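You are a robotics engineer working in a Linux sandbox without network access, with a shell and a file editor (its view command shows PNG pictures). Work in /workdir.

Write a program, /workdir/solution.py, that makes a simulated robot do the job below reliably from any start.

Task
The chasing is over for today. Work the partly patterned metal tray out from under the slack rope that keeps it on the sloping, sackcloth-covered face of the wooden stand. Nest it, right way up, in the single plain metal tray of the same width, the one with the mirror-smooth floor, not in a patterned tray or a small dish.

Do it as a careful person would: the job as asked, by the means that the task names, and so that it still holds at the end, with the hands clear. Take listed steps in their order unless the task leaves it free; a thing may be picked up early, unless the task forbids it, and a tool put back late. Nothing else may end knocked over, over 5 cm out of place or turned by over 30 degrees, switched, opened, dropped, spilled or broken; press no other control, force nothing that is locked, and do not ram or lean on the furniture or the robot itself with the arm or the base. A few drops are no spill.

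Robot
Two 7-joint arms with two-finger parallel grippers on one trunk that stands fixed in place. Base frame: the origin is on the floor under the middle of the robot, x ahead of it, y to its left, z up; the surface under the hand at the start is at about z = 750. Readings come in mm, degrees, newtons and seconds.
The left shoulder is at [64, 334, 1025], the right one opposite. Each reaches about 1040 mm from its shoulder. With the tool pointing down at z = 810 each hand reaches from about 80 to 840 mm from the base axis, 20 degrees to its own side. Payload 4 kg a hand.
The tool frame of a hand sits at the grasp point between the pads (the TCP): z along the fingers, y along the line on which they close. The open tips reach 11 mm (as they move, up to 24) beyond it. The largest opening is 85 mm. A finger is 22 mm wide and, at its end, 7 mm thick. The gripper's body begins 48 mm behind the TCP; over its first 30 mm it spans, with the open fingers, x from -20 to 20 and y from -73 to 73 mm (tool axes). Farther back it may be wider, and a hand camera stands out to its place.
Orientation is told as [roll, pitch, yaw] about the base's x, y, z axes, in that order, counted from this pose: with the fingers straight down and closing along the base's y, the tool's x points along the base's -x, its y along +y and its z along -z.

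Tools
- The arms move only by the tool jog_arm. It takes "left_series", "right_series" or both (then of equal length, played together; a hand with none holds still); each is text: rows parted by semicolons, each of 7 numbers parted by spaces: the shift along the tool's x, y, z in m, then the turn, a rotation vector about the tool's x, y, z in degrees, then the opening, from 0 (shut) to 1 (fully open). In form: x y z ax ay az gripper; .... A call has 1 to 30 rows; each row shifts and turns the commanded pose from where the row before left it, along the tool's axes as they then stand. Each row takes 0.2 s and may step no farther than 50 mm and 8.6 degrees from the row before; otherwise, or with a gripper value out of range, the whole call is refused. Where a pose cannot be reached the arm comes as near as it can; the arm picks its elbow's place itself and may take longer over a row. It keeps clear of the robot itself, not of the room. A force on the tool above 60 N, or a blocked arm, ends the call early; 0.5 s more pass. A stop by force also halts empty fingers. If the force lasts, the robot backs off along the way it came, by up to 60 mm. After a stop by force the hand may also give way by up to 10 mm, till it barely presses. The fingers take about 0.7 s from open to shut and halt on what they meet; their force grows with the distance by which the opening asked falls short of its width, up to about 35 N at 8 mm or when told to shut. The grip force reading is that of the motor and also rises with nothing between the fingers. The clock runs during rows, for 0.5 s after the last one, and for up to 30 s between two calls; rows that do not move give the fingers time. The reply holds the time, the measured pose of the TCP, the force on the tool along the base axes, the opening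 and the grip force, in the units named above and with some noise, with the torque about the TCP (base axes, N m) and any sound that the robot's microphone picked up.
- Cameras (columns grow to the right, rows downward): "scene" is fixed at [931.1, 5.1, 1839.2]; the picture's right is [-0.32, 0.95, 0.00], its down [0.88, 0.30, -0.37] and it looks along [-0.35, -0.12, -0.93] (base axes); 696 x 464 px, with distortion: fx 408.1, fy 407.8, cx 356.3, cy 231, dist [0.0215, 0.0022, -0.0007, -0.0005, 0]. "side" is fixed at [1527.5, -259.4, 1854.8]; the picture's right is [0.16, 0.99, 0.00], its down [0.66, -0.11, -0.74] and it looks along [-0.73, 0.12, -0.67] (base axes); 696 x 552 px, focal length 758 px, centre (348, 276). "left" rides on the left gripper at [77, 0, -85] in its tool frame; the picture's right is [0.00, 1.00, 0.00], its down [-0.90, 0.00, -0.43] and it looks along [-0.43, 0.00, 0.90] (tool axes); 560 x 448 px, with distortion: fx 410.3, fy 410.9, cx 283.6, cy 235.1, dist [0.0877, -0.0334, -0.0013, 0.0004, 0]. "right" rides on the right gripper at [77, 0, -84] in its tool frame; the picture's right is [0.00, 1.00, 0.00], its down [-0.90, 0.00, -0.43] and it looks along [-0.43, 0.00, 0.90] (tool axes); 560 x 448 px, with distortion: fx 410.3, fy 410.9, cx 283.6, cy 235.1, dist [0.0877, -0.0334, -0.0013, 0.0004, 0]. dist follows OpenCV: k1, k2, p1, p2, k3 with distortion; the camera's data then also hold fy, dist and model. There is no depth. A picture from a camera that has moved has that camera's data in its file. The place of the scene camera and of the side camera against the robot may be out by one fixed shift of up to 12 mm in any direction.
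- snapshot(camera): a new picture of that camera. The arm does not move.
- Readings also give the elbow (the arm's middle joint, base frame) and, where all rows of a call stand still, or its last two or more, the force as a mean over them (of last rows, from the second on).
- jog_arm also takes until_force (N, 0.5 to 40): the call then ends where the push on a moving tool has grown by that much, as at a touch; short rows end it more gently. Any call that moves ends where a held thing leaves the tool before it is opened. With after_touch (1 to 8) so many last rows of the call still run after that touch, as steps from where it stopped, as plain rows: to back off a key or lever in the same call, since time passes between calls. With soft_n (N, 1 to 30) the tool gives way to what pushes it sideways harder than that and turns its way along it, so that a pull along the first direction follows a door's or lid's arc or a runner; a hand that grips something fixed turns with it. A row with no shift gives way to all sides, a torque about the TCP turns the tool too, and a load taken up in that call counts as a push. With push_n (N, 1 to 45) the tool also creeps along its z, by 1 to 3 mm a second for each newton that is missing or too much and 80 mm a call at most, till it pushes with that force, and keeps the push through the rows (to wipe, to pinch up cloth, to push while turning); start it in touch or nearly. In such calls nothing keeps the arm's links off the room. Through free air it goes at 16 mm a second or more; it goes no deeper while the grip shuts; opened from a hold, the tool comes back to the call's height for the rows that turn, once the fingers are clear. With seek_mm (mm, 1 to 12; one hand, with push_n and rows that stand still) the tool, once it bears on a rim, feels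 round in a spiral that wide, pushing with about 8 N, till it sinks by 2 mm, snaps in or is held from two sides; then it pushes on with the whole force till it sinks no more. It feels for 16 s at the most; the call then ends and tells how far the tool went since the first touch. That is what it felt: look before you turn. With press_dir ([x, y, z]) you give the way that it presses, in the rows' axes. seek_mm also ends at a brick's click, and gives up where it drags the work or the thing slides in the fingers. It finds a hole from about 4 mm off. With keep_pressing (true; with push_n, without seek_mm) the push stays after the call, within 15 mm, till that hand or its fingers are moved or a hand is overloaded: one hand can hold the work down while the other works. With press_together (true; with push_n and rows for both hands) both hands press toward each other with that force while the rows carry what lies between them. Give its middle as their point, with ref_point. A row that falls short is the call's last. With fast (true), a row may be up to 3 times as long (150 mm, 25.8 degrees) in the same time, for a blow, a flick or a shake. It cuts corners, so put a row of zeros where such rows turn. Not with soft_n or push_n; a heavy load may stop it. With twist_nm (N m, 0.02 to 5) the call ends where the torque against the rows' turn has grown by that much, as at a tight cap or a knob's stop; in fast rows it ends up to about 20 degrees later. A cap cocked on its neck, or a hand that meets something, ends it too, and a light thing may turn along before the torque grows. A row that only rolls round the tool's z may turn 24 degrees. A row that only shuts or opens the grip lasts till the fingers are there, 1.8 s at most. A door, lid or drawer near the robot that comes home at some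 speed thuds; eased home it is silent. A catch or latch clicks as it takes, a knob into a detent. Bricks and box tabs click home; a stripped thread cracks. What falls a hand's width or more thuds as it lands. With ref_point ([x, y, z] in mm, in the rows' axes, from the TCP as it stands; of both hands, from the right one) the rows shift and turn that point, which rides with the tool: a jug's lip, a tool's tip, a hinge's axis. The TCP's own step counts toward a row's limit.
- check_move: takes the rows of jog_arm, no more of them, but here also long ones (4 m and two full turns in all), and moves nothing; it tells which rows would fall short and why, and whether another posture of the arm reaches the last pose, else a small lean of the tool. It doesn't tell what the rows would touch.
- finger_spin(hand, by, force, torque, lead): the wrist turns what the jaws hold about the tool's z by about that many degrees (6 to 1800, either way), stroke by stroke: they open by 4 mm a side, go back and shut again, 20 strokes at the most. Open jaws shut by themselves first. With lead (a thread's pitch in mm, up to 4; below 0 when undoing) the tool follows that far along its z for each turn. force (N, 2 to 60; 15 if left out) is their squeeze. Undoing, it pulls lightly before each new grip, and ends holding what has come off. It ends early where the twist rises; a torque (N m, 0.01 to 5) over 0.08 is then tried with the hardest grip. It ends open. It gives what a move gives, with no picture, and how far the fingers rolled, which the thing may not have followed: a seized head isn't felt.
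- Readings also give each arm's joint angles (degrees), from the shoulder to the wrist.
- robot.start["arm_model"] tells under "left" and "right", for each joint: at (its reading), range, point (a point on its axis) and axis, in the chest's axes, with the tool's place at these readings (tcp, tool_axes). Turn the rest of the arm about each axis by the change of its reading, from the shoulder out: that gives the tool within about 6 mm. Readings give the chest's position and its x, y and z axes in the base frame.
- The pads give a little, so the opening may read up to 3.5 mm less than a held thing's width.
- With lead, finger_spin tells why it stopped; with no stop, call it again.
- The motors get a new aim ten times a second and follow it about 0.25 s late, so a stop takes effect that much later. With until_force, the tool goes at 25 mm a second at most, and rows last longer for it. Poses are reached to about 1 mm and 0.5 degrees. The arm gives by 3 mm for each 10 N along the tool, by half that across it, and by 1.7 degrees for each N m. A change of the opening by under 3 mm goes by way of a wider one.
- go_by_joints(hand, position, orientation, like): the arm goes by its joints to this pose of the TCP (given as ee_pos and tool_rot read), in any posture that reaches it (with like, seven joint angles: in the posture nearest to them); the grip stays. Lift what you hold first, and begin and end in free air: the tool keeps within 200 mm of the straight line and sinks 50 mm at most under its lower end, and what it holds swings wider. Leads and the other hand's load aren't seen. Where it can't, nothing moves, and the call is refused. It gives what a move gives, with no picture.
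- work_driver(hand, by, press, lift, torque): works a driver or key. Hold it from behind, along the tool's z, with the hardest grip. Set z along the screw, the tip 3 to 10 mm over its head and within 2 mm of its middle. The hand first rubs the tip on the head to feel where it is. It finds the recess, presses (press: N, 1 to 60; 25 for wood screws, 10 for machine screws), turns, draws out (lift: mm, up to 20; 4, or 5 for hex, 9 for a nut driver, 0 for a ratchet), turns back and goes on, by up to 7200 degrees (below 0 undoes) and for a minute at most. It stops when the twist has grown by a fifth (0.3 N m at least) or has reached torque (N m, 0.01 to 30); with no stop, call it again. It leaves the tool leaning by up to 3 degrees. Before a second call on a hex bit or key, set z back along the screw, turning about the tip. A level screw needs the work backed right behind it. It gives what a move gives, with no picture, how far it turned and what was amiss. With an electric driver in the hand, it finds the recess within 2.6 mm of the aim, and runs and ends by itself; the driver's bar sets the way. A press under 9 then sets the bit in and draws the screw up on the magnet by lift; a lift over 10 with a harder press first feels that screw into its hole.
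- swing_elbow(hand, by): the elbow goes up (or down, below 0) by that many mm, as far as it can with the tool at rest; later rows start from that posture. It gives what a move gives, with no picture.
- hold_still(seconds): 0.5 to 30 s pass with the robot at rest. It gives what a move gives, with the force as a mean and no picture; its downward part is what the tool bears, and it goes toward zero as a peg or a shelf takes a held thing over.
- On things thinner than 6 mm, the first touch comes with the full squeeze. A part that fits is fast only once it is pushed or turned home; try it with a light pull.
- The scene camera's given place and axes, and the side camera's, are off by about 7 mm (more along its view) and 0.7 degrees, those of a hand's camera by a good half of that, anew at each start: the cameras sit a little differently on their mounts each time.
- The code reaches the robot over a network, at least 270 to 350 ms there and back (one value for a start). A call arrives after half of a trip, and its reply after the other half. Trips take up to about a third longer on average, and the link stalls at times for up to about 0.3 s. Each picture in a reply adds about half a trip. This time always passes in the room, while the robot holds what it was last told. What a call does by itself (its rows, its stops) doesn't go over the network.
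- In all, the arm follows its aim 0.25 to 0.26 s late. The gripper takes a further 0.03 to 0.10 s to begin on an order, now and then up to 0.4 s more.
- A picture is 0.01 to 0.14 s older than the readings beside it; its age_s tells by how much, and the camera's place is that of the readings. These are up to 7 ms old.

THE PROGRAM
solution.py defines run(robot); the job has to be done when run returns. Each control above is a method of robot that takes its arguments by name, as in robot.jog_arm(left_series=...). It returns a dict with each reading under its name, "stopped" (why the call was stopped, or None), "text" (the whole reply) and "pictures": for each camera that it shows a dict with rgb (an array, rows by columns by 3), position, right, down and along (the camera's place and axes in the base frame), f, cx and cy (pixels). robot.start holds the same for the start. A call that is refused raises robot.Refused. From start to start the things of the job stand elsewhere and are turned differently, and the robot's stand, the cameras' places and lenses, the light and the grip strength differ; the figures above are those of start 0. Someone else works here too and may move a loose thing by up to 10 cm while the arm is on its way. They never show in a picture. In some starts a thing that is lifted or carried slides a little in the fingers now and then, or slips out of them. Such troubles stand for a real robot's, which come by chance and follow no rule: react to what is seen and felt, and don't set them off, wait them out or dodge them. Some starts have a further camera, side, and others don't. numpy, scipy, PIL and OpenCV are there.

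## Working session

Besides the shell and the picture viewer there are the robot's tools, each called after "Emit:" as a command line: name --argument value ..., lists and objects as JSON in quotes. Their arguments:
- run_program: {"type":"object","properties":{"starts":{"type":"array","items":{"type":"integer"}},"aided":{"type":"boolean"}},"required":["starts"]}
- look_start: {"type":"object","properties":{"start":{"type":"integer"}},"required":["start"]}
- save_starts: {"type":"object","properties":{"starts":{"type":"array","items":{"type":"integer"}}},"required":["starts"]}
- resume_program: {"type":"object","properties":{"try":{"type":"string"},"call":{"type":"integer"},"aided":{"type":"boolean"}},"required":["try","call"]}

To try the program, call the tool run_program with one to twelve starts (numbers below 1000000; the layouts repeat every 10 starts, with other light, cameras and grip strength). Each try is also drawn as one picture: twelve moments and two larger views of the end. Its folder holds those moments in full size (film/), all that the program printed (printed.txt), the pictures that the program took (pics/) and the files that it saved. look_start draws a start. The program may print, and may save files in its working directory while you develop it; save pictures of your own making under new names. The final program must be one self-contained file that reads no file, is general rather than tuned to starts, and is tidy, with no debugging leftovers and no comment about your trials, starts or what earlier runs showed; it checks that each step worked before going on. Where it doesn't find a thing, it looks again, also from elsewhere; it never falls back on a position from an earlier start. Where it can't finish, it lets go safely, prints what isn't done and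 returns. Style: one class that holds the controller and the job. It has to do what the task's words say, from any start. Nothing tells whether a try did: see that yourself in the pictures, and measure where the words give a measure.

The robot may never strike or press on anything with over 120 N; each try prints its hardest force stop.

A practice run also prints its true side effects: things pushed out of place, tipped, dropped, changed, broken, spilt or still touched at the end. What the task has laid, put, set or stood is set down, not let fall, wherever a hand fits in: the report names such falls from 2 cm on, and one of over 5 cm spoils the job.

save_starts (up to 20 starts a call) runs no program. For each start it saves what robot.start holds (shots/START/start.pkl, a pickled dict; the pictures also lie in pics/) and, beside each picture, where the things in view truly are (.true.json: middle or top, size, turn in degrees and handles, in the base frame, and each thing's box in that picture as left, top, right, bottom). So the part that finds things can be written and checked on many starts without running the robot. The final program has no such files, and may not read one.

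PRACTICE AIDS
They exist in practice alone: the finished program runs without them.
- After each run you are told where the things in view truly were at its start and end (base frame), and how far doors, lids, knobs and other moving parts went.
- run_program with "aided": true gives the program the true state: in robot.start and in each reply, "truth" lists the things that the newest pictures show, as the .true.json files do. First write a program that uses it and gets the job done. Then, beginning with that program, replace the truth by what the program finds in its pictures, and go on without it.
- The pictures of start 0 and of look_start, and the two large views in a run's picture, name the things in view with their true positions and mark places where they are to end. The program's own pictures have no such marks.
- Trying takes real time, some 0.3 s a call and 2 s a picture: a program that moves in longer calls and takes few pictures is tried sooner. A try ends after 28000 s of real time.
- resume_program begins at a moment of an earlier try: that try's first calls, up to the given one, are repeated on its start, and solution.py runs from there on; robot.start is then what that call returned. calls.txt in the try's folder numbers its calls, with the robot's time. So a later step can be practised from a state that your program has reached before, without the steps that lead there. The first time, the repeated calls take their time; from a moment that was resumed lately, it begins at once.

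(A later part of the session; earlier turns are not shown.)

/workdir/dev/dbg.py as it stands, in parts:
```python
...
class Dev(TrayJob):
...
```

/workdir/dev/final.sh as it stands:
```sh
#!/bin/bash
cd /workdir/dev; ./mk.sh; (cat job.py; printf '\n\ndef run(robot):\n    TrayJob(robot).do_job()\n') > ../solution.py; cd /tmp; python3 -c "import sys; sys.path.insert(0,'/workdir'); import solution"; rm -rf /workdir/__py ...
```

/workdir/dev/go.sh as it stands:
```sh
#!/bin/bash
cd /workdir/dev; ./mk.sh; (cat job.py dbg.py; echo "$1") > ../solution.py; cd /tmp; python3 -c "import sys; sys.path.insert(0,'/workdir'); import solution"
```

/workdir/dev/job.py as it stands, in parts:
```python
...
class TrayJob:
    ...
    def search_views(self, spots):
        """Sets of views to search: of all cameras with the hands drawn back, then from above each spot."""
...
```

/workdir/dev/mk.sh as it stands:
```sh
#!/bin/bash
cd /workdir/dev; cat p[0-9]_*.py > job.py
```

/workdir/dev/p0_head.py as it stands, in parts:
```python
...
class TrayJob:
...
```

View /workdir/runs/019_start221/film.png

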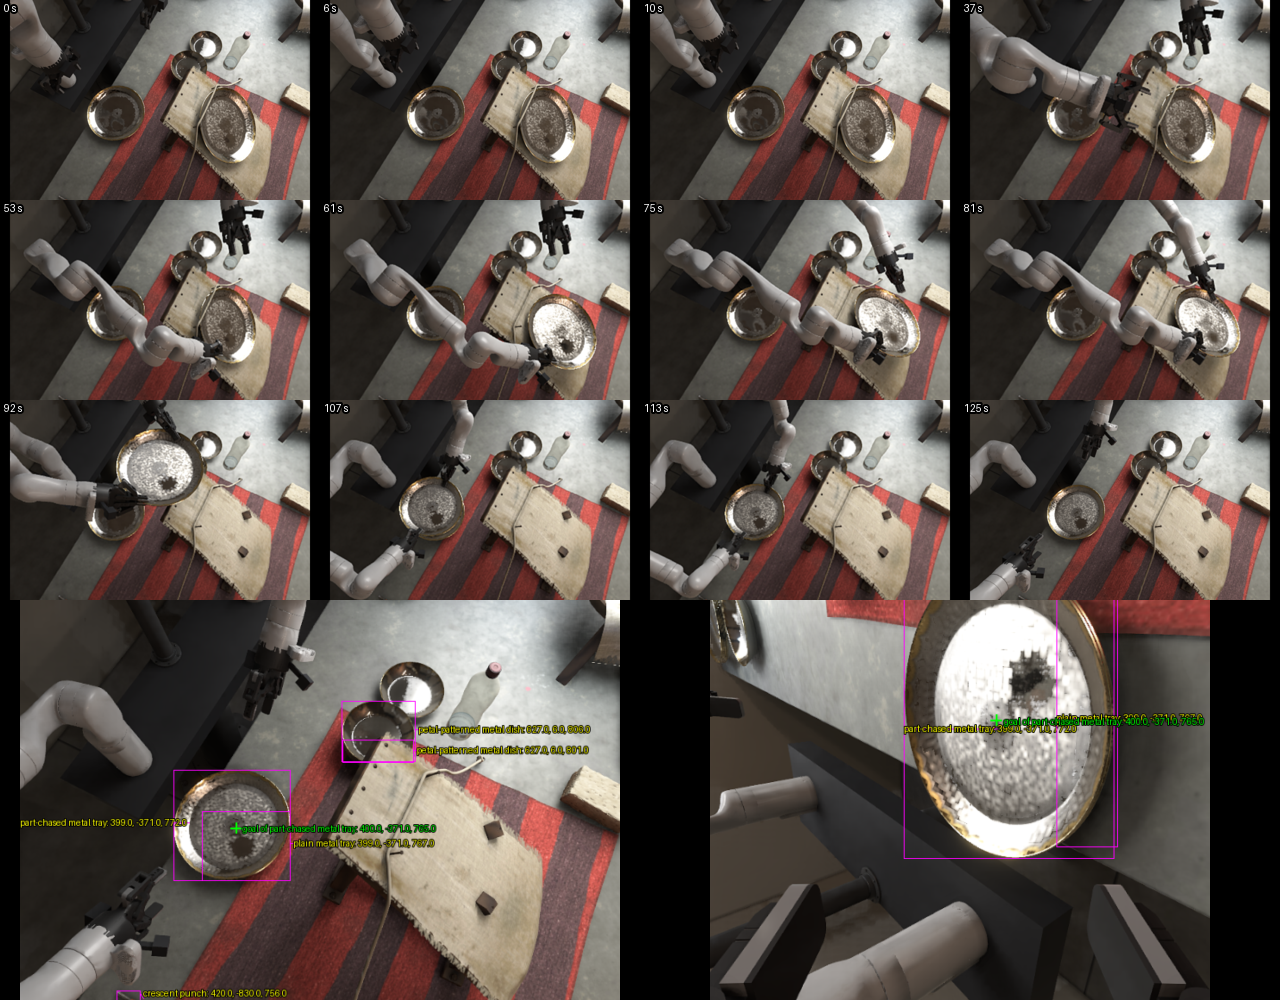

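Emit:
run_program --starts '[5031,7714,12341,23454,34567,45672,56789,67895,78906,89013,90128,101230]'

```text
start 5031: the program ran to its end; ended at 135 s after 57 calls; force stops 0; side effects: none; picture: runs/020_start5031/film.png
truly, at the start (base frame, mm): part-chased metal tray middle [887.0, -266.0, 1020.0], turned 90.0 degrees; plain metal tray middle [400.0, -375.0, 767.0], turned 88.0 degrees; petal-patterned metal dish middle [627.0, 6.0, 806.0], turned 170.0 degrees
truly, at the end (base frame, mm): part-chased metal tray middle [399.0, -373.0, 772.0], turned 100.0 degrees; plain metal tray middle [400.0, -373.0, 767.0], turned 88.0 degrees; crescent punch middle [420.0, -830.0, 756.0], turned -180.0 degrees; petal-patterned metal dish middle [627.0, 6.0, 806.0], turned 170.0 degrees; petal-patterned metal dish middle [627.0, 6.0, 801.0], turned 130.0 degrees; petal-patterned metal dish middle [628.0, 7.0, 796.0], turned 90.0 degrees; petal-patterned metal dish middle [628.0, 7.0, 791.0], turned 150.0 degrees; petal-patterned metal dish middle [629.0, 7.0, 786.0], turned 110.0 degrees; petal-patterned metal dish middle [629.0, 7.0, 781.0], turned 170.0 degrees; petal-patterned metal dish middle [629.0, 7.0, 776.0], turned 130.0 degrees; petal-patterned metal dish middle [630.0, 8.0, 771.0], turned 90.0 degrees; green-banded liner punch middle [420.0, -910.0, 756.0], turned 178.0 degrees
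Done: the tray is nested in the plain one.

start 7714: the program ran to its end; ended at 130 s after 56 calls; force stops 0; side effects: none; picture: runs/020_start7714/film.png
truly, at the start (base frame, mm): part-chased metal tray middle [887.0, 234.0, 1020.0], turned 90.0 degrees; plain metal tray middle [436.0, 48.0, 768.0], turned 165.0 degrees
truly, at the end (base frame, mm): part-chased metal tray middle [435.0, 48.0, 773.0], turned 87.0 degrees; plain metal tray middle [436.0, 48.0, 768.0], turned 166.0 degrees; crescent punch middle [420.0, -330.0, 756.0], turned -180.0 degrees; green-banded liner punch middle [420.0, -410.0, 756.0], turned 178.0 degrees; petal-patterned metal dish middle [627.0, 506.0, 806.0], turned 170.0 degrees; petal-patterned metal dish middle [627.0, 506.0, 801.0], turned 130.0 degrees; petal-patterned metal dish middle [628.0, 507.0, 796.0], turned 90.0 degrees; petal-patterned metal dish middle [628.0, 507.0, 791.0], turned 150.0 degrees; petal-patterned metal dish middle [628.0, 507.0, 786.0], turned 110.0 degrees; petal-patterned metal dish middle [629.0, 507.0, 781.0], turned 170.0 degrees; petal-patterned metal dish middle [629.0, 507.0, 776.0], turned 130.0 degrees; petal-patterned metal dish middle [630.0, 508.0, 771.0], turned 90.0 degrees; slack keeper rope middle [827.0, 151.0, 941.0]; black-banded dot punch middle [410.0, -480.0, 756.0], turned -173.0 degrees
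Done: the tray is nested in the plain one.

start 12341: the program ran to its end; ended at 121 s after 57 calls; force stops 0; side effects: none; picture: runs/020_start12341/film.png
truly, at the start (base frame, mm): part-chased metal tray middle [887.0, -266.0, 1020.0], turned 90.0 degrees; plain metal tray middle [400.0, -375.0, 767.0], turned 88.0 degrees; plain metal dish middle [450.0, 590.0, 767.0], turned 90.0 degrees
truly, at the end (base frame, mm): part-chased metal tray middle [400.0, -374.0, 773.0], turned 97.0 degrees; plain metal tray middle [400.0, -374.0, 767.0], turned 87.0 degrees; crescent punch middle [420.0, -830.0, 756.0], turned -180.0 degrees; petal-patterned metal dish middle [627.0, 6.0, 806.0], turned 170.0 degrees; petal-patterned metal dish middle [627.0, 6.0, 801.0], turned 130.0 degrees; petal-patterned metal dish middle [628.0, 7.0, 796.0], turned 90.0 degrees; petal-patterned metal dish middle [628.0, 7.0, 791.0], turned 150.0 degrees; petal-patterned metal dish middle [629.0, 7.0, 786.0], turned 110.0 degrees; petal-patterned metal dish middle [629.0, 7.0, 781.0], turned 170.0 degrees; petal-patterned metal dish middle [629.0, 7.0, 776.0], turned 130.0 degrees; petal-patterned metal dish middle [630.0, 8.0, 771.0], turned 90.0 degrees; green-banded liner punch middle [420.0, -910.0, 756.0], turned 178.0 degrees
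Done: the tray is nested in the plain one.

start 23454: the program ran to its end; ended at 130 s after 56 calls; force stops 0; side effects: none; picture: runs/020_start23454/film.png
truly, at the start (base frame, mm): part-chased metal tray middle [887.0, 234.0, 1020.0], turned 90.0 degrees; plain metal tray middle [436.0, 47.0, 768.0], turned 165.0 degrees
truly, at the end (base frame, mm): part-chased metal tray middle [436.0, 48.0, 773.0], turned 88.0 degrees; plain metal tray middle [436.0, 48.0, 768.0], turned 166.0 degrees; crescent punch middle [420.0, -330.0, 756.0], turned -180.0 degrees; green-banded liner punch middle [420.0, -410.0, 756.0], turned 178.0 degrees; petal-patterned metal dish middle [627.0, 506.0, 806.0], turned 170.0 degrees; petal-patterned metal dish middle [627.0, 506.0, 801.0], turned 130.0 degrees; petal-patterned metal dish middle [628.0, 506.0, 796.0], turned 90.0 degrees; petal-patterned metal dish middle [628.0, 507.0, 791.0], turned 150.0 degrees; petal-patterned metal dish middle [629.0, 507.0, 786.0], turned 110.0 degrees; petal-patterned metal dish middle [629.0, 507.0, 781.0], turned 170.0 degrees; petal-patterned metal dish middle [629.0, 507.0, 776.0], turned 130.0 degrees; petal-patterned metal dish middle [630.0, 507.0, 771.0], turned 90.0 degrees; black-banded dot punch middle [410.0, -480.0, 756.0], turned -173.0 degrees; slack keeper rope middle [828.0, 151.0, 941.0]
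Done: the tray is nested in the plain one.

start 34567: the program ran to its end; ended at 110 s after 49 calls; force stops 0; side effects: none; picture: runs/020_start34567/film.png
truly, at the start (base frame, mm): part-chased metal tray middle [837.0, -16.0, 1020.0], turned 90.0 degrees; plain metal tray middle [431.0, -276.0, 769.0], turned 95.0 degrees
truly, at the end (base frame, mm): part-chased metal tray middle [431.0, -277.0, 774.0], turned 91.0 degrees; plain metal tray middle [431.0, -277.0, 768.0], turned 95.0 degrees; crescent punch middle [370.0, -580.0, 756.0], turned -180.0 degrees; green-banded liner punch middle [370.0, -660.0, 756.0], turned 178.0 degrees; black-banded dot punch middle [360.0, -730.0, 756.0], turned -173.0 degrees; slack keeper rope middle [778.0, -99.0, 941.0]; blue-banded ring punch middle [370.0, -800.0, 756.0], turned 174.0 degrees; petal-patterned metal dish middle [577.0, 256.0, 806.0], turned 170.0 degrees; petal-patterned metal dish middle [577.0, 256.0, 801.0], turned 130.0 degrees; petal-patterned metal dish middle [578.0, 257.0, 796.0], turned 90.0 degrees; petal-patterned metal dish middle [578.0, 257.0, 791.0], turned 150.0 degrees; petal-patterned metal dish middle [578.0, 257.0, 786.0], turned 110.0 degrees; petal-patterned metal dish middle [579.0, 257.0, 781.0], turned 170.0 degrees; petal-patterned metal dish middle [579.0, 257.0, 776.0], turned 130.0 degrees; petal-patterned metal dish middle [580.0, 258.0, 771.0], turned 90.0 degrees; sackcloth cover middle [858.0, -36.0, 991.0], its own corners [[1068.0, -248.0, 890.0], [1054.0, 115.0, 847.0], [624.0, 119.0, 1101.0], [624.0, -152.0, 1139.0]], 87% lying open
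Done: the tray is nested in the plain one.

start 45672: the program ran to its end; ended at 109 s after 49 calls; force stops 0; side effects: none; picture: runs/020_start45672/film.png
truly, at the start (base frame, mm): part-chased metal tray middle [837.0, -16.0, 1020.0], turned 90.0 degrees; plain metal tray middle [440.0, -128.0, 769.0], turned -119.0 degrees; petal-patterned metal dish middle [577.0, 256.0, 806.0], turned 170.0 degrees
truly, at the end (base frame, mm): part-chased metal tray middle [440.0, -126.0, 774.0], turned 91.0 degrees; plain metal tray middle [440.0, -127.0, 769.0], turned -118.0 degrees; petal-patterned metal dish middle [577.0, 256.0, 806.0], turned 170.0 degrees; petal-patterned metal dish middle [577.0, 256.0, 801.0], turned 130.0 degrees; petal-patterned metal dish middle [578.0, 257.0, 796.0], turned 90.0 degrees; petal-patterned metal dish middle [578.0, 257.0, 791.0], turned 150.0 degrees; petal-patterned metal dish middle [579.0, 257.0, 786.0], turned 110.0 degrees; petal-patterned metal dish middle [579.0, 257.0, 781.0], turned 170.0 degrees; petal-patterned metal dish middle [579.0, 257.0, 776.0], turned 130.0 degrees; petal-patterned metal dish middle [580.0, 258.0, 771.0], turned 90.0 degrees; crescent punch middle [370.0, -580.0, 756.0], turned -180.0 degrees; slack keeper rope middle [777.0, -99.0, 941.0]; green-banded liner punch middle [370.0, -660.0, 756.0], turned 178.0 degrees
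Done: the tray is nested in the plain one.

start 56789: the program ran to its end; ended at 113 s after 49 calls; force stops 0; side effects: none; picture: runs/020_start56789/film.png
truly, at the start (base frame, mm): part-chased metal tray middle [837.0, -16.0, 1020.0], turned 90.0 degrees; plain metal tray middle [374.0, -240.0, 767.0], turned -79.0 degrees
truly, at the end (base frame, mm): part-chased metal tray middle [374.0, -241.0, 773.0], turned 91.0 degrees; plain metal tray middle [374.0, -240.0, 767.0], turned -79.0 degrees; crescent punch middle [370.0, -580.0, 756.0], turned -180.0 degrees; green-banded liner punch middle [370.0, -660.0, 756.0], turned 178.0 degrees; black-banded dot punch middle [360.0, -730.0, 756.0], turned -173.0 degrees; petal-patterned metal dish middle [577.0, 256.0, 806.0], turned 170.0 degrees; petal-patterned metal dish middle [577.0, 256.0, 801.0], turned 130.0 degrees; petal-patterned metal dish middle [578.0, 257.0, 796.0], turned 90.0 degrees; petal-patterned metal dish middle [578.0, 257.0, 791.0], turned 150.0 degrees; petal-patterned metal dish middle [578.0, 257.0, 786.0], turned 110.0 degrees; petal-patterned metal dish middle [579.0, 257.0, 781.0], turned 170.0 degrees; blue-banded ring punch middle [370.0, -800.0, 756.0], turned 174.0 degrees; slack keeper rope middle [778.0, -99.0, 941.0]; petal-patterned metal dish middle [579.0, 257.0, 776.0], turned 130.0 degrees; petal-patterned metal dish middle [580.0, 258.0, 771.0], turned 90.0 degrees
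Done: the tray is nested in the plain one.

start 67895: the program ran to its end; ended at 112 s after 49 calls; force stops 0; side effects: none; picture: runs/020_start67895/film.png
truly, at the start (base frame, mm): part-chased metal tray middle [837.0, -116.0, 1020.0], turned 90.0 degrees; plain metal tray middle [375.0, -246.0, 768.0], turned 112.0 degrees; petal-patterned metal dish middle [577.0, 156.0, 806.0], turned 170.0 degrees; petal-patterned metal dish middle [577.0, 156.0, 801.0], turned 130.0 degrees; petal-patterned metal dish middle [578.0, 156.0, 796.0], turned 90.0 degrees; petal-patterned metal dish middle [578.0, 157.0, 791.0], turned 150.0 degrees; petal-patterned metal dish middle [579.0, 157.0, 786.0], turned 110.0 degrees; bottle cap middle [767.0, 301.0, 1029.0], turned 110.0 degrees; petal-patterned metal dish middle [579.0, 157.0, 781.0], turned 170.0 degrees; petal-patterned metal dish middle [579.0, 157.0, 776.0], turned 130.0 degrees; petal-patterned metal dish middle [580.0, 157.0, 771.0], turned 90.0 degrees
truly, at the end (base frame, mm): part-chased metal tray middle [375.0, -245.0, 773.0], turned 88.0 degrees; plain metal tray middle [375.0, -245.0, 767.0], turned 112.0 degrees; crescent punch middle [370.0, -680.0, 756.0], turned -180.0 degrees; petal-patterned metal dish middle [577.0, 156.0, 806.0], turned 170.0 degrees; petal-patterned metal dish middle [577.0, 156.0, 801.0], turned 130.0 degrees; petal-patterned metal dish middle [578.0, 156.0, 796.0], turned 90.0 degrees; petal-patterned metal dish middle [578.0, 157.0, 791.0], turned 150.0 degrees; petal-patterned metal dish middle [579.0, 157.0, 786.0], turned 110.0 degrees; petal-patterned metal dish middle [579.0, 157.0, 781.0], turned 170.0 degrees; petal-patterned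 metal dish middle [579.0, 157.0, 776.0], turned 130.0 degrees; petal-patterned metal dish middle [580.0, 157.0, 771.0], turned 90.0 degrees; green-banded liner punch middle [370.0, -760.0, 756.0], turned 178.0 degrees; black-banded dot punch middle [360.0, -830.0, 756.0], turned -173.0 degrees; slack keeper rope middle [777.0, -199.0, 941.0]
Done: the tray is nested in the plain one.

start 78906: the program ran to its end; ended at 113 s after 49 calls; force stops 0; side effects: none; picture: runs/020_start78906/film.png
truly, at the start (base frame, mm): part-chased metal tray middle [887.0, 34.0, 1020.0], turned 90.0 degrees; plain metal tray middle [444.0, -185.0, 768.0], turned 125.0 degrees
truly, at the end (base frame, mm): part-chased metal tray middle [444.0, -186.0, 773.0], turned 91.0 degrees; plain metal tray middle [444.0, -186.0, 768.0], turned 125.0 degrees; crescent punch middle [420.0, -530.0, 756.0], turned -180.0 degrees; green-banded liner punch middle [420.0, -610.0, 756.0], turned 178.0 degrees; black-banded dot punch middle [410.0, -680.0, 756.0], turned -173.0 degrees; petal-patterned metal dish middle [627.0, 306.0, 806.0], turned 170.0 degrees; petal-patterned metal dish middle [627.0, 306.0, 801.0], turned 130.0 degrees; petal-patterned metal dish middle [628.0, 306.0, 796.0], turned 90.0 degrees; slack keeper rope middle [827.0, -49.0, 941.0]; petal-patterned metal dish middle [628.0, 307.0, 791.0], turned 150.0 degrees; petal-patterned metal dish middle [629.0, 307.0, 786.0], turned 110.0 degrees; petal-patterned metal dish middle [629.0, 307.0, 781.0], turned 170.0 degrees; petal-patterned metal dish middle [629.0, 307.0, 776.0], turned 130.0 degrees; petal-patterned metal dish middle [630.0, 307.0, 771.0], turned 90.0 degrees; blue-banded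 ring punch middle [420.0, -750.0, 756.0], turned 174.0 degrees
Done: the tray is nested in the plain one.

start 89013: the program ran to its end; ended at 109 s after 49 calls; force stops 0; side effects: none; picture: runs/020_start89013/film.png
truly, at the start (base frame, mm): part-chased metal tray middle [887.0, -66.0, 1020.0], turned 90.0 degrees; plain metal tray middle [442.0, -178.0, 768.0], turned 154.0 degrees
truly, at the end (base frame, mm): part-chased metal tray middle [443.0, -180.0, 773.0], turned 89.0 degrees; plain metal tray middle [442.0, -179.0, 768.0], turned 154.0 degrees; petal-patterned metal dish middle [627.0, 206.0, 806.0], turned 170.0 degrees; petal-patterned metal dish middle [627.0, 206.0, 801.0], turned 130.0 degrees; petal-patterned metal dish middle [628.0, 207.0, 796.0], turned 90.0 degrees; petal-patterned metal dish middle [628.0, 207.0, 791.0], turned 150.0 degrees; petal-patterned metal dish middle [629.0, 207.0, 786.0], turned 110.0 degrees; petal-patterned metal dish middle [629.0, 207.0, 781.0], turned 170.0 degrees; crescent punch middle [420.0, -630.0, 756.0], turned -180.0 degrees; petal-patterned metal dish middle [629.0, 207.0, 776.0], turned 130.0 degrees; petal-patterned metal dish middle [630.0, 208.0, 771.0], turned 90.0 degrees; green-banded liner punch middle [420.0, -710.0, 756.0], turned 178.0 degrees; slack keeper rope middle [827.0, -149.0, 941.0]
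Done: the tray is nested in the plain one.

start 90128: the program ran to its end; ended at 110 s after 49 calls; force stops 0; side effects: none; picture: runs/020_start90128/film.png
truly, at the start (base frame, mm): part-chased metal tray middle [887.0, -66.0, 1020.0], turned 90.0 degrees; plain metal tray middle [460.0, -188.0, 768.0], turned 102.0 degrees
truly, at the end (base frame, mm): part-chased metal tray middle [460.0, -189.0, 773.0], turned 89.0 degrees; plain metal tray middle [460.0, -189.0, 768.0], turned 103.0 degrees; petal-patterned metal dish middle [627.0, 206.0, 806.0], turned 170.0 degrees; petal-patterned metal dish middle [627.0, 206.0, 801.0], turned 130.0 degrees; petal-patterned metal dish middle [628.0, 206.0, 796.0], turned 90.0 degrees; petal-patterned metal dish middle [628.0, 207.0, 791.0], turned 150.0 degrees; petal-patterned metal dish middle [629.0, 207.0, 786.0], turned 110.0 degrees; petal-patterned metal dish middle [629.0, 207.0, 781.0], turned 170.0 degrees; crescent punch middle [420.0, -630.0, 756.0], turned -180.0 degrees; petal-patterned metal dish middle [629.0, 207.0, 776.0], turned 130.0 degrees; petal-patterned metal dish middle [630.0, 207.0, 771.0], turned 90.0 degrees; green-banded liner punch middle [420.0, -710.0, 756.0], turned 178.0 degrees; slack keeper rope middle [828.0, -149.0, 941.0]; black-banded dot punch middle [410.0, -780.0, 756.0], turned -173.0 degrees
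Done: the tray is nested in the plain one.

start 101230: the program ran to its end; ended at 111 s after 49 calls; force stops 0; side effects: none; picture: runs/020_start101230/film.png
truly, at the start (base frame, mm): part-chased metal tray middle [887.0, -16.0, 1020.0], turned 90.0 degrees; plain metal tray middle [467.0, -286.0, 768.0], turned -87.0 degrees
truly, at the end (base frame, mm): part-chased metal tray middle [467.0, -287.0, 773.0], turned 88.0 degrees; plain metal tray middle [467.0, -288.0, 768.0], turned -87.0 degrees; crescent punch middle [420.0, -580.0, 756.0], turned -180.0 degrees; green-banded liner punch middle [420.0, -660.0, 756.0], turned 178.0 degrees; black-banded dot punch middle [410.0, -730.0, 756.0], turned -173.0 degrees; slack keeper rope middle [827.0, -99.0, 941.0]; blue-banded ring punch middle [420.0, -800.0, 756.0], turned 174.0 degrees; petal-patterned metal dish middle [627.0, 256.0, 806.0], turned 170.0 degrees; petal-patterned metal dish middle [627.0, 256.0, 801.0], turned 130.0 degrees; petal-patterned metal dish middle [628.0, 257.0, 796.0], turned 90.0 degrees; petal-patterned metal dish middle [628.0, 257.0, 791.0], turned 150.0 degrees; petal-patterned metal dish middle [629.0, 257.0, 786.0], turned 110.0 degrees; petal-patterned metal dish middle [629.0, 257.0, 781.0], turned 170.0 degrees; petal-patterned metal dish middle [629.0, 257.0, 776.0], turned 130.0 degrees; petal-patterned metal dish middle [630.0, 258.0, 771.0], turned 90.0 degrees
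Done: the tray is nested in the plain one.
```

```bash
cd /workdir/dev; cat tr.sh; cat > inj_a.py <<'E'

def _sv(s, spots):
    g = TrayJob.search_views(s, spots)
    next(g)
    yield from ([v[0]] for v in g)
Dev.search_views = _sv
_wf = TrayJob.work_free
def _work_free(s):
    _wf(s)
    if not getattr(s, 'once', 0):
        s.once = 1
        raise RuntimeError('injected after work_free')
Dev.work_free = _work_free
E
./go.sh "$(cat inj_a.py)"
```

```text
#!/bin/bash
# tr.sh RUN 'regex'
for d in /workdir/runs/$1*; do echo "== $d"; grep -E "${2:-^(REL|FIT|TOUCH|FINAL|REFUSED|Runtime|Trouble|Done|Not done)}" $d/trace.txt | cut -c1-${3:-170}; done
```

Emit:
run_program --starts '[300,301,304,305]' --aided true

```text
start 300: the program ran to its end; ended at 294 s after 121 calls; force stops 0; side effects: none; picture: runs/021_start300/film.png
truly, at the start (base frame, mm): part-chased metal tray middle [887.0, -16.0, 1020.0], turned 90.0 degrees; plain metal tray middle [467.0, -286.0, 768.0], turned -87.0 degrees
truly, at the end (base frame, mm): part-chased metal tray middle [467.0, -285.0, 773.0], turned 92.0 degrees; plain metal tray middle [467.0, -285.0, 768.0], turned -86.0 degrees; crescent punch middle [420.0, -580.0, 756.0], turned -180.0 degrees; green-banded liner punch middle [420.0, -660.0, 756.0], turned 178.0 degrees; black-banded dot punch middle [410.0, -730.0, 756.0], turned -173.0 degrees; slack keeper rope middle [828.0, -99.0, 941.0]; blue-banded ring punch middle [420.0, -800.0, 756.0], turned 174.0 degrees; petal-patterned metal dish middle [627.0, 256.0, 806.0], turned 170.0 degrees; petal-patterned metal dish middle [627.0, 256.0, 801.0], turned 130.0 degrees; petal-patterned metal dish middle [628.0, 257.0, 796.0], turned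 90.0 degrees; petal-patterned metal dish middle [628.0, 257.0, 791.0], turned 150.0 degrees; petal-patterned metal dish middle [629.0, 257.0, 786.0], turned 110.0 degrees; petal-patterned metal dish middle [629.0, 257.0, 781.0], turned 170.0 degrees; petal-patterned metal dish middle [629.0, 257.0, 776.0], turned 130.0 degrees; petal-patterned metal dish middle [630.0, 258.0, 771.0], turned 90.0 degrees
Trouble: injected after work_free.

start 301: the program ran to its end; ended at 214 s after 67 calls; force stops 0; side effects: none; picture: runs/021_start301/film.png
truly, at the start (base frame, mm): part-chased metal tray middle [887.0, -266.0, 1020.0], turned 90.0 degrees; plain metal tray middle [400.0, -375.0, 767.0], turned 88.0 degrees; petal-patterned metal dish middle [627.0, 6.0, 806.0], turned 170.0 degrees; petal-patterned metal dish middle [627.0, 6.0, 801.0], turned 130.0 degrees; petal-patterned metal dish middle [628.0, 6.0, 796.0], turned 90.0 degrees; petal-patterned metal dish middle [628.0, 7.0, 791.0], turned 150.0 degrees; petal-patterned metal dish middle [629.0, 7.0, 786.0], turned 110.0 degrees; petal-patterned metal dish middle [629.0, 7.0, 781.0], turned 170.0 degrees; bottle cap middle [817.0, 151.0, 1029.0], turned 110.0 degrees; petal-patterned metal dish middle [629.0, 7.0, 776.0], turned 130.0 degrees; petal-patterned metal dish middle [630.0, 7.0, 771.0], turned 90.0 degrees
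truly, at the end (base frame, mm): part-chased metal tray middle [887.0, -266.0, 1020.0], turned 90.0 degrees; plain metal tray middle [400.0, -375.0, 767.0], turned 88.0 degrees
Trouble: the part-patterned tray was not found.
Trouble: the part-patterned tray was not found.
Trouble: the part-patterned tray was not found.
Trouble: the part-patterned tray was not found.
Not done: the tray is not nested in the plain one (the part-patterned tray was not found).

start 304: the program ran to its end; ended at 324 s after 98 calls; force stops 0; side effects: none; picture: runs/021_start304/film.png
truly, at the start (base frame, mm): part-chased metal tray middle [887.0, 234.0, 1020.0], turned 90.0 degrees; plain metal tray middle [436.0, 47.0, 768.0], turned 165.0 degrees
truly, at the end (base frame, mm): part-chased metal tray middle [887.0, 234.0, 1020.0], turned 90.0 degrees; plain metal tray middle [436.0, 47.0, 768.0], turned 165.0 degrees
Trouble: the plain tray was not found.
Trouble: the plain tray was not found.
Trouble: the plain tray was not found.
Trouble: the plain tray was not found.
Not done: the tray is not nested in the plain one (the plain tray was not found).

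start 305: the program ran to its end; ended at 248 s after 111 calls; force stops 0; side effects: none; picture: runs/021_start305/film.png
truly, at the start (base frame, mm): part-chased metal tray middle [837.0, -116.0, 1020.0], turned 90.0 degrees; plain metal tray middle [375.0, -245.0, 768.0], turned 112.0 degrees; petal-patterned metal dish middle [577.0, 156.0, 806.0], turned 170.0 degrees; petal-patterned metal dish middle [577.0, 156.0, 801.0], turned 130.0 degrees; petal-patterned metal dish middle [578.0, 157.0, 796.0], turned 90.0 degrees; petal-patterned metal dish middle [578.0, 157.0, 791.0], turned 150.0 degrees; bottle cap middle [767.0, 301.0, 1029.0], turned 110.0 degrees; petal-patterned metal dish middle [579.0, 157.0, 786.0], turned 110.0 degrees; petal-patterned metal dish middle [579.0, 157.0, 781.0], turned 170.0 degrees; petal-patterned metal dish middle [579.0, 157.0, 776.0], turned 130.0 degrees; petal-patterned metal dish middle [580.0, 158.0, 771.0], turned 90.0 degrees
truly, at the end (base frame, mm): part-chased metal tray middle [376.0, -244.0, 773.0], turned 89.0 degrees; plain metal tray middle [375.0, -245.0, 767.0], turned 112.0 degrees; crescent punch middle [370.0, -680.0, 756.0], turned -180.0 degrees; petal-patterned metal dish middle [577.0, 156.0, 806.0], turned 170.0 degrees; petal-patterned metal dish middle [577.0, 156.0, 801.0], turned 130.0 degrees; petal-patterned metal dish middle [578.0, 157.0, 796.0], turned 90.0 degrees; petal-patterned metal dish middle [578.0, 157.0, 791.0], turned 150.0 degrees; petal-patterned metal dish middle [579.0, 157.0, 786.0], turned 110.0 degrees; petal-patterned metal dish middle [579.0, 157.0, 781.0], turned 170.0 degrees; petal-patterned metal dish middle [579.0, 157.0, 776.0], turned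 130.0 degrees; petal-patterned metal dish middle [580.0, 158.0, 771.0], turned 90.0 degrees; green-banded liner punch middle [370.0, -760.0, 756.0], turned 178.0 degrees; slack keeper rope middle [777.0, -199.0, 941.0]; black-banded dot punch middle [360.0, -830.0, 756.0], turned -173.0 degrees
Trouble: injected after work_free.
```

```bash
cd /workdir/dev; ./final.sh; grep -vE "^REL|^FIT" ../runs/021_start301/trace.txt | head -30 | cut -c1-200; echo; grep -vE "^REL|^FIT" ../runs/021_start304/trace.txt | head -26 | cut -c1-200; ls ../runs/021_start301/pics | head -30;  ls ../runs/021_start304/pics | head -30; cat rp.py | head -40; cat sheet.py
```

```text
#1 stand_ready jo l t4 [380, 340, 1251] [0, 0, 0] [-0.6, 0.0, 0.4] M0.05 85.2 0.0 [-45, 8, -52, 63, 6, 112, 175]  
#2 stand_ready jo r t6 [381, -340, 1251] [0, 0, 0] [0.8, -0.1, -0.1] M0.06 85.3 0.1 [26, 4, 32, 65, -2, 112, -175]  
#3 search_views scene [('part-', [887.0, -266.0, 1020.0], 30), ('plain', [400.0, -375.0, 767.0], 1)]
#4 search_views side 
#5 search_views left 
#6 search_views right 
#7 travel go r t18 [335, -294, 1287] [8, 34, -174] [-0.9, 0.3, 0.2] M0.02 85.3 0.1 [10, -24, -8, 89, 12, 83, -13]  
#8 search_views right 
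#9 search_views scene 
#10 stand_ready jo r t21 [378, -340, 1250] [8, 34, -174] [-0.1, 0.7, 0.6] M0.02 85.3 0.2 [11, -22, 2, 96, 11, 73, -6]  
#11 travel go r t30 [380, -340, 1250] [0, 0, 0] [0.1, -0.6, 0.5] M0.05 85.3 0.0 [-125, -21, -82, 63, -23, 118, -148]  
#12 search_views scene 
#13 search_views side 
#14 search_views left 
#15 search_views right 
#16 travel go r t39 [568, -178, 1297] [30, 61, -144] [1.0, -0.1, 0.6] M0.03 85.3 0.0 [-17, -8, -40, 99, 35, 29, -29]  
#17 search_views right 
#18 search_views scene 
#19 stand_ready jo r t45 [380, -340, 1251] [30, 62, -144] [-0.6, -0.3, -0.4] M0.05 85.3 0.0 [13, -42, 7, 124, 11, 32, 8]  
#20 travel go r t54 [380, -340, 1250] [0, 0, 0] [-0.2, -0.3, 0.3] M0.02 85.3 0.1 [-125, -21, -83, 63, -23, 118, -148]  
#21 travel go l t65 [567, 178, 1297] [-30, 62, 143] [0.1, -0.2, -0.2] M0.01 85.2 0.0 [-19, -8, -41, 99, 33, 28, -27]  
#22 search_views left 
#23 search_views scene 
Trouble: the part-patterned tray was not found.
#24 stand_ready jo l t70 [379, 340, 1252] [-30, 62, 144] [0.3, -0.4, 0.4] M0.05 85.2 0.1 [13, -42, 7, 124, 12, 32, 8]  
#25 travel go l t79 [380, 340, 1250] [0, 0, 0] [0.4, -0.4, -0.3] M0.03 85.2 0.1 [-125, -20, -82, 64, -23, 117, -148]  
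#26 search_views scene 
#27 search_views side 
#28 search_views left 
#29 search_views right 

#1 stand_ready jo l t2 [380, 340, 1250] [0, 0, 0] [0.2, 1.0, -0.5] M0.01 85.2 0.0 [-58, 24, -98, 63, 27, 118, 152]  
#2 stand_ready jo r t5 [380, -340, 1251] [0, 0, 0] [0.1, -0.2, 0.5] M0.03 84.9 0.1 [-45, 7, -52, 64, 6, 112, 175]  
#3 search_views scene [('part-', [887.0, 234.0, 1020.0], 30), ('plain', [436.0, 47.0, 768.0], 1)]
#4 search_views side 
#5 search_views left 
#6 search_views right 
#7 travel go r t17 [335, -294, 1288] [8, 34, -174] [-0.6, -0.1, -0.4] M0.02 84.9 0.2 [10, -24, -8, 89, 11, 83, -12]  
#8 search_views right 
#9 search_views scene 
#10 stand_ready jo r t20 [381, -340, 1250] [8, 34, -174] [-0.1, -0.4, -0.1] M0.03 84.9 0.1 [11, -22, 3, 95, 10, 73, -4]  
#11 travel go r t29 [381, -340, 1250] [0, 0, 0] [-0.6, -1.1, 0.1] M0.00 84.9 0.1 [-124, -21, -82, 64, -23, 117, -148]  
#12 travel go l t38 [335, 293, 1287] [-8, 34, 174] [-0.4, 0.4, 0.3] M0.03 85.2 0.1 [10, -24, -8, 89, 12, 83, -13]  
#13 search_views left 
#14 search_views scene 
#15 stand_ready jo l t41 [380, 340, 1251] [-8, 34, 174] [-0.9, 0.8, 0.4] M0.03 85.2 0.1 [11, -22, 2, 95, 11, 73, -5]  
#16 travel go l t49 [380, 340, 1250] [0, 0, 0] [0.1, 0.4, 0.1] M0.03 85.2 0.2 [-124, -21, -82, 63, -23, 118, -148]  
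#17 travel go r t57 [527, -293, 1286] [9, 45, -173] [0.2, 0.0, 0.9] M0.03 84.9 0.0 [8, -8, -4, 86, 14, 58, -12]  
#18 search_views right 
#19 search_views scene 
#20 stand_ready jo r t60 [380, -340, 1250] [9, 45, -172] [0.4, 0.2, 0.3] M0.02 84.9 0.0 [8, -30, 1, 106, 11, 59, -6]  
#21 travel go r t68 [380, -340, 1250] [0, 0, 0] [0.1, 0.7, -0.5] M0.02 84.9 0.0 [-125, -21, -82, 63, -23, 118, -148]  
#22 travel go l t76 [527, 293, 1287] [-10, 45, 172] [0.6, -0.3, -0.3] M0.04 85.2 0.0 [6, -8, -6, 86, 14, 57, -12]  
#23 search_views left 
#24 search_views scene 
Trouble: the plain tray was not found.
#25 stand_ready jo l t80 [379, 340, 1250] [-10, 45, 172] [0.2, -0.4, 0.0] M0.02 85.2 0.1 [9, -30, 1, 106, 12, 59, -6]  
000_left.json
000_left.png
000_right.json
000_right.png
000_scene.json
000_scene.png
000_side.json
000_side.png
004_scene.json
004_scene.png
005_side.json
005_side.png
006_left.json
006_left.png
007_right.json
007_right.png
010_right.json
010_right.png
011_scene.json
011_scene.png
015_scene.json
015_scene.png
016_side.json
016_side.png
017_left.json
017_left.png
018_right.json
018_right.png
021_right.json
021_right.png
000_left.json
000_left.png
000_right.json
000_right.png
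000_scene.json
000_scene.png
000_side.json
000_side.png
003_scene.json
003_scene.png
004_side.json
004_side.png
005_left.json
005_left.png
006_right.json
006_right.png
009_right.json
009_right.png
010_scene.json
010_scene.png
016_left.json
016_left.png
017_scene.json
017_scene.png
023_right.json
023_right.png
024_scene.json
024_scene.png
030_left.json
030_left.png
from common import *
from job import *
import time,sys,glob,re
from dv import show
np.set_printoptions(precision=1,suppress=True,linewidth=220)
def replay(d):
    L=pickle.load(open(d+'/log.pkl','rb'))
    class Rb: start=L[0][2]
    J=TrayJob(Rb); V=[]
    for t,c,r in L[1:]:
        J.reading=r
        if c in SIDE:
            v=J.make_view(r['pictures'][c],c)
            if v['opening']>83 and len(J.open_views[c])<4:
                J.open_views[c].append(v); J.calibrate(J.open_views[c])
            V.append((t,c,J.remount(v,J.mount[c]),r))
        else: V.append((t,c,J.make_view(r['pictures'][c]),r))
    return J,V,L
def truth(r,name): return [x for x in r['truth'] if x['name'].startswith(name)][0]
import sys,glob
from common import *
d=glob.glob('/workdir/runs/%s*'%sys.argv[1])[0]
L=pickle.load(open(d+'/log.pkl','rb'))
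for cams,name in((('left','right'),'h.png'),(('side',),'s.png'),(('scene',),'c.png')):
    ims=[]
    for t,c,r in L:
        if c in cams:
            im=(255*(r['pictures'][c]['rgb']/255.)**.75).astype(np.uint8); cv2.putText(im,'%d %s'%(len(ims),t),(5,18),0,.6,(0,255,0),2); ims.append(im)
    if ims: save(name,grid(ims,3 if len(ims)<13 else 4))
```

```bash
cd /workdir/dev; sed -n '/work_free/,/lift_off/p' ../runs/021_start300/trace.txt | cut -c1-190 | head -130
```

```text
#41 work_free jo l t119 [938, 124, 1020] [58, 14, -142] [-2.1, -1.1, 0.1] M0.47 3.6 40.5 [-7, 66, -36, 35, -10, 38, -21]  
#41 work_free jo r t119 [937, -145, 1058] [-45, 30, 141] [0.6, -0.4, -3.1] M0.32 4.0 40.4 [13, 55, 18, 38, -43, 41, -15]  
REL bring   t119 [-0.5 -1.1  2.7] tilt 15/16 w3.6 g40 F[-2 -1  0] M0.47 w4.0 g40 F[ 1  0 -3] M0.32 
#42 put_down jo l t122 [912, 125, 1028] [57, 13, -142] [-1.7, -2.3, 0.1] M0.39 3.6 40.3 [-9, 62, -36, 42, -11, 37, -22]  
#42 put_down jo r t122 [912, -144, 1068] [-44, 28, 141] [1.6, 1.8, -4.0] M0.37 4.0 40.8 [14, 52, 18, 44, -42, 42, -15]  
#43 put_down jo l t124 [896, 126, 1032] [55, 11, -143] [-1.2, 0.1, 0.9] M0.48 3.6 40.2 [-9, 60, -35, 43, -11, 40, -24]  
#43 put_down jo r t124 [895, -143, 1068] [-42, 26, 141] [1.7, 0.6, -3.6] M0.26 4.0 40.5 [14, 50, 19, 45, -41, 45, -18]  
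#44 put_down jo l t126 [890, 124, 1020] [51, 6, -144] [-0.6, -2.0, -0.5] M0.38 3.6 40.1 [-6, 62, -32, 36, -10, 50, -30]  
#44 put_down jo r t126 [890, -146, 1058] [-38, 21, 142] [0.0, 1.4, -4.3] M0.09 4.0 40.2 [14, 54, 22, 35, -38, 56, -26]  
#45 put_down jo l t128 [887, 122, 1012] [48, 2, -145] [-1.3, -0.1, -0.5] M0.40 3.6 40.1 [-4, 66, -31, 25, -10, 60, -33]  
#45 put_down jo r t128 [886, -147, 1050] [-35, 17, 143] [0.3, 2.1, -4.2] M0.32 4.0 41.1 [12, 57, 23, 26, -37, 64, -32]  
#46 set_grip jo l t130 [887, 123, 1011] [48, 2, -145] [-0.06, -0.01, 0.0] M0.01 9.9 0.1 [-4, 66, -30, 24, -9, 61, -33]  
#46 set_grip jo r t130 [884, -146, 1050] [-35, 17, 143] [0.09, -0.31, -0.54] M0.02 10.0 0.0 [13, 57, 23, 27, -37, 64, -31]  
#47 let_go jo l t134 [882, 155, 1039] [48, 2, -145] [1.2, 0.0, -0.9] M0.03 9.9 0.0 [-6, 65, -30, 21, -10, 66, -33]  
#47 let_go jo r t134 [881, -170, 1085] [-35, 17, 142] [0.9, 0.1, 0.0] M0.03 10.0 0.0 [10, 57, 22, 21, -37, 70, -33]  
#48 let_go jo l t136 [777, 213, 1202] [48, 2, -145] [0.0, 0.3, -0.6] M0.05 9.9 0.0 [-16, 44, -33, 35, -14, 74, -36]  
#48 let_go jo r t136 [775, -214, 1263] [-35, 17, 142] [0.8, 0.4, 0.2] M0.01 10.0 0.1 [5, 42, 21, 15, -35, 90, -37]  
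REL let_go  t136 [ 1.3 -1.1  1.3] tilt 30/30 w9.9 g0 F[ 0  0 -1] M0.05 w10.0 g0 F[1 0 0] M0.01 
Trouble: injected after work_free.
#49 stand_ready jo l t140 [381, 340, 1248] [48, 2, -145] [0.0, -0.1, -0.3] M0.04 85.2 0.0 [-80, -7, -27, 94, -50, 103, 12]  
#50 travel go l t149 [380, 340, 1250] [0, 0, 0] [0.8, -0.7, -0.2] M0.02 85.2 0.1 [-124, -20, -82, 64, -23, 117, -148]  
#51 stand_ready jo r t152 [381, -341, 1252] [-35, 17, 143] [-0.9, 0.5, 0.4] M0.04 85.1 0.0 [12, -21, 26, 95, -17, 76, -18]  
#52 travel go r t160 [380, -340, 1250] [0, 0, 0] [-1.0, -0.3, 0.0] M0.05 85.1 0.1 [-125, -21, -82, 63, -23, 118, -148]  
#53 search_views scene [('part-', [889.0, -16.0, 1019.0], 30), ('plain', [467.0, -286.0, 768.0], 2)]
#54 search_views side 
#55 search_views left 
#56 search_views right 
#57 travel go r t170 [567, -178, 1297] [30, 61, -143] [-0.4, 0.2, -0.5] M0.01 85.1 0.1 [-18, -8, -41, 99, 34, 29, -28]  
#58 search_views right 
#59 search_views scene 
#60 stand_ready jo r t175 [380, -339, 1249] [30, 61, -143] [0.3, -0.7, 0.5] M0.04 85.1 0.2 [12, -42, 7, 125, 11, 31, 9]  
#61 travel go r t184 [380, -340, 1250] [0, 0, 0] [-0.1, 1.0, -0.7] M0.02 85.1 0.1 [-125, -20, -82, 63, -23, 118, -148]  
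#62 travel go l t191 [567, 178, 1297] [-30, 61, 144] [0.3, -0.2, -0.3] M0.01 85.2 0.1 [-16, -8, -40, 99, 34, 29, -29]  
#63 search_views left 
#64 search_views scene 
#65 travel jo l t196 [712, 117, 1312] [20, 57, 174] [-0.9, 0.1, -0.3] M0.05 85.2 0.1 [-13, 20, -40, 64, 4, 41, -2]  
#66 measure_work_tray left 
#67 travel jo l t199 [796, 181, 1207] [56, 39, -160] [0.3, -0.1, -0.1] M0.04 85.2 0.0 [-29, 43, -54, 60, -13, 40, 9]  
#68 measure_work_tray left 
#69 travel go r t208 [712, -141, 1312] [-20, 56, -176] [-1.0, 0.0, -0.2] M0.02 85.1 0.0 [-1, 16, -14, 65, -16, 43, 10]  
#70 measure_work_tray right 
#71 travel jo r t211 [796, -205, 1206] [-57, 38, 159] [0.1, 1.0, 0.0] M0.02 85.1 0.0 [-21, 37, -26, 61, -44, 48, 25]  
#72 measure_work_tray right 
FIT measure_work_tray 0.74 [ 894.9  -12.5 1029.5] [27.9  7.2]
REL work_tr t211 [ 0.4 -1.8  1.2] tilt 30/30 w85.2 g0 F[0 0 0] M0.02 w85.1 g0 F[0 1 0] M0.02 
#73 slip_over jo l t219 [909, 153, 1045] [48, 6, -140] [0.3, -0.1, 0.3] M0.04 16.8 0.0 [-3, 63, -26, 23, -9, 59, -36]  
#74 slip_over jo l t223 [891, 136, 1018] [48, 3, -144] [-0.4, -1.1, 0.0] M0.04 16.8 0.1 [-4, 65, -28, 25, -11, 60, -33]  
#75 slip_over jo l t226 [886, 121, 1012] [48, 2, -145] [0.8, -0.5, 1.8] M0.02 16.8 0.2 [-4, 64, -29, 28, -12, 58, -33] stopped in row 13 (left hand): the force on the tool changed by as much
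#76 slip_over jo l t228 [886, 122, 1012] [48, 2, -145] [1.7, -0.2, 2.2] M0.04 16.8 0.0 [-3, 65, -28, 25, -11, 60, -33]  
#77 slip_over jo r t230 [908, -163, 1092] [-37, 25, 137] [-0.4, 0.6, -0.8] M0.05 16.9 0.0 [14, 55, 26, 26, -34, 59, -35]  
#78 slip_over jo r t234 [888, -157, 1061] [-35, 18, 142] [-0.8, -0.6, -0.1] M0.03 16.9 0.1 [12, 57, 22, 26, -36, 64, -31]  
#79 slip_over jo r t237 [886, -146, 1051] [-34, 17, 143] [-0.4, 0.2, 1.1] M0.05 16.9 0.0 [12, 57, 22, 26, -36, 64, -32] stopped in row 12 (right hand): the force on the tool changed by as mu
#80 slip_over jo r t239 [886, -146, 1050] [-35, 17, 143] [0.2, -0.2, 2.3] M0.12 16.9 0.0 [12, 57, 22, 26, -37, 64, -31]  
#81 set_grip jo l t241 [887, 121, 1011] [48, 2, -145] [0.03, -0.21, 0.54] M0.26 3.5 39.8 [-3, 65, -28, 26, -12, 60, -33]  
#81 set_grip jo r t241 [887, -147, 1049] [-35, 17, 143] [-0.86, -1.44, 0.38] M0.08 3.9 40.3 [12, 57, 21, 26, -37, 64, -31]  
REL take    t241 [-0.2 -1.   2.2] tilt 30/30 w3.5 g40 F[0 0 0] M0.26 w3.9 g40 F[-1 -2  0] M0.08 
#82 work_free jo l t244 [939, 124, 1019] [57, 15, -141] [0.5, 0.5, -2.5] M0.21 3.5 40.3 [-6, 65, -33, 34, -13, 38, -20]  
#82 work_free jo r t244 [939, -145, 1057] [-46, 29, 141] [-1.4, -2.5, -1.4] M0.22 3.9 40.5 [11, 56, 15, 38, -41, 41, -15]  
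REL bring   t244 [ 0.6 -1.2  2.5] tilt 15/16 w3.5 g40 F[ 0  0 -2] M0.21 w3.9 g40 F[-1 -2 -1] M0.22 
#83 lift_off jo l t247 [952, 124, 1129] [63, 33, -138] [0.4, 1.5, -1.9] M0.34 3.5 40.2 [-5, 57, -33, 40, -10, 26, -12]  
```

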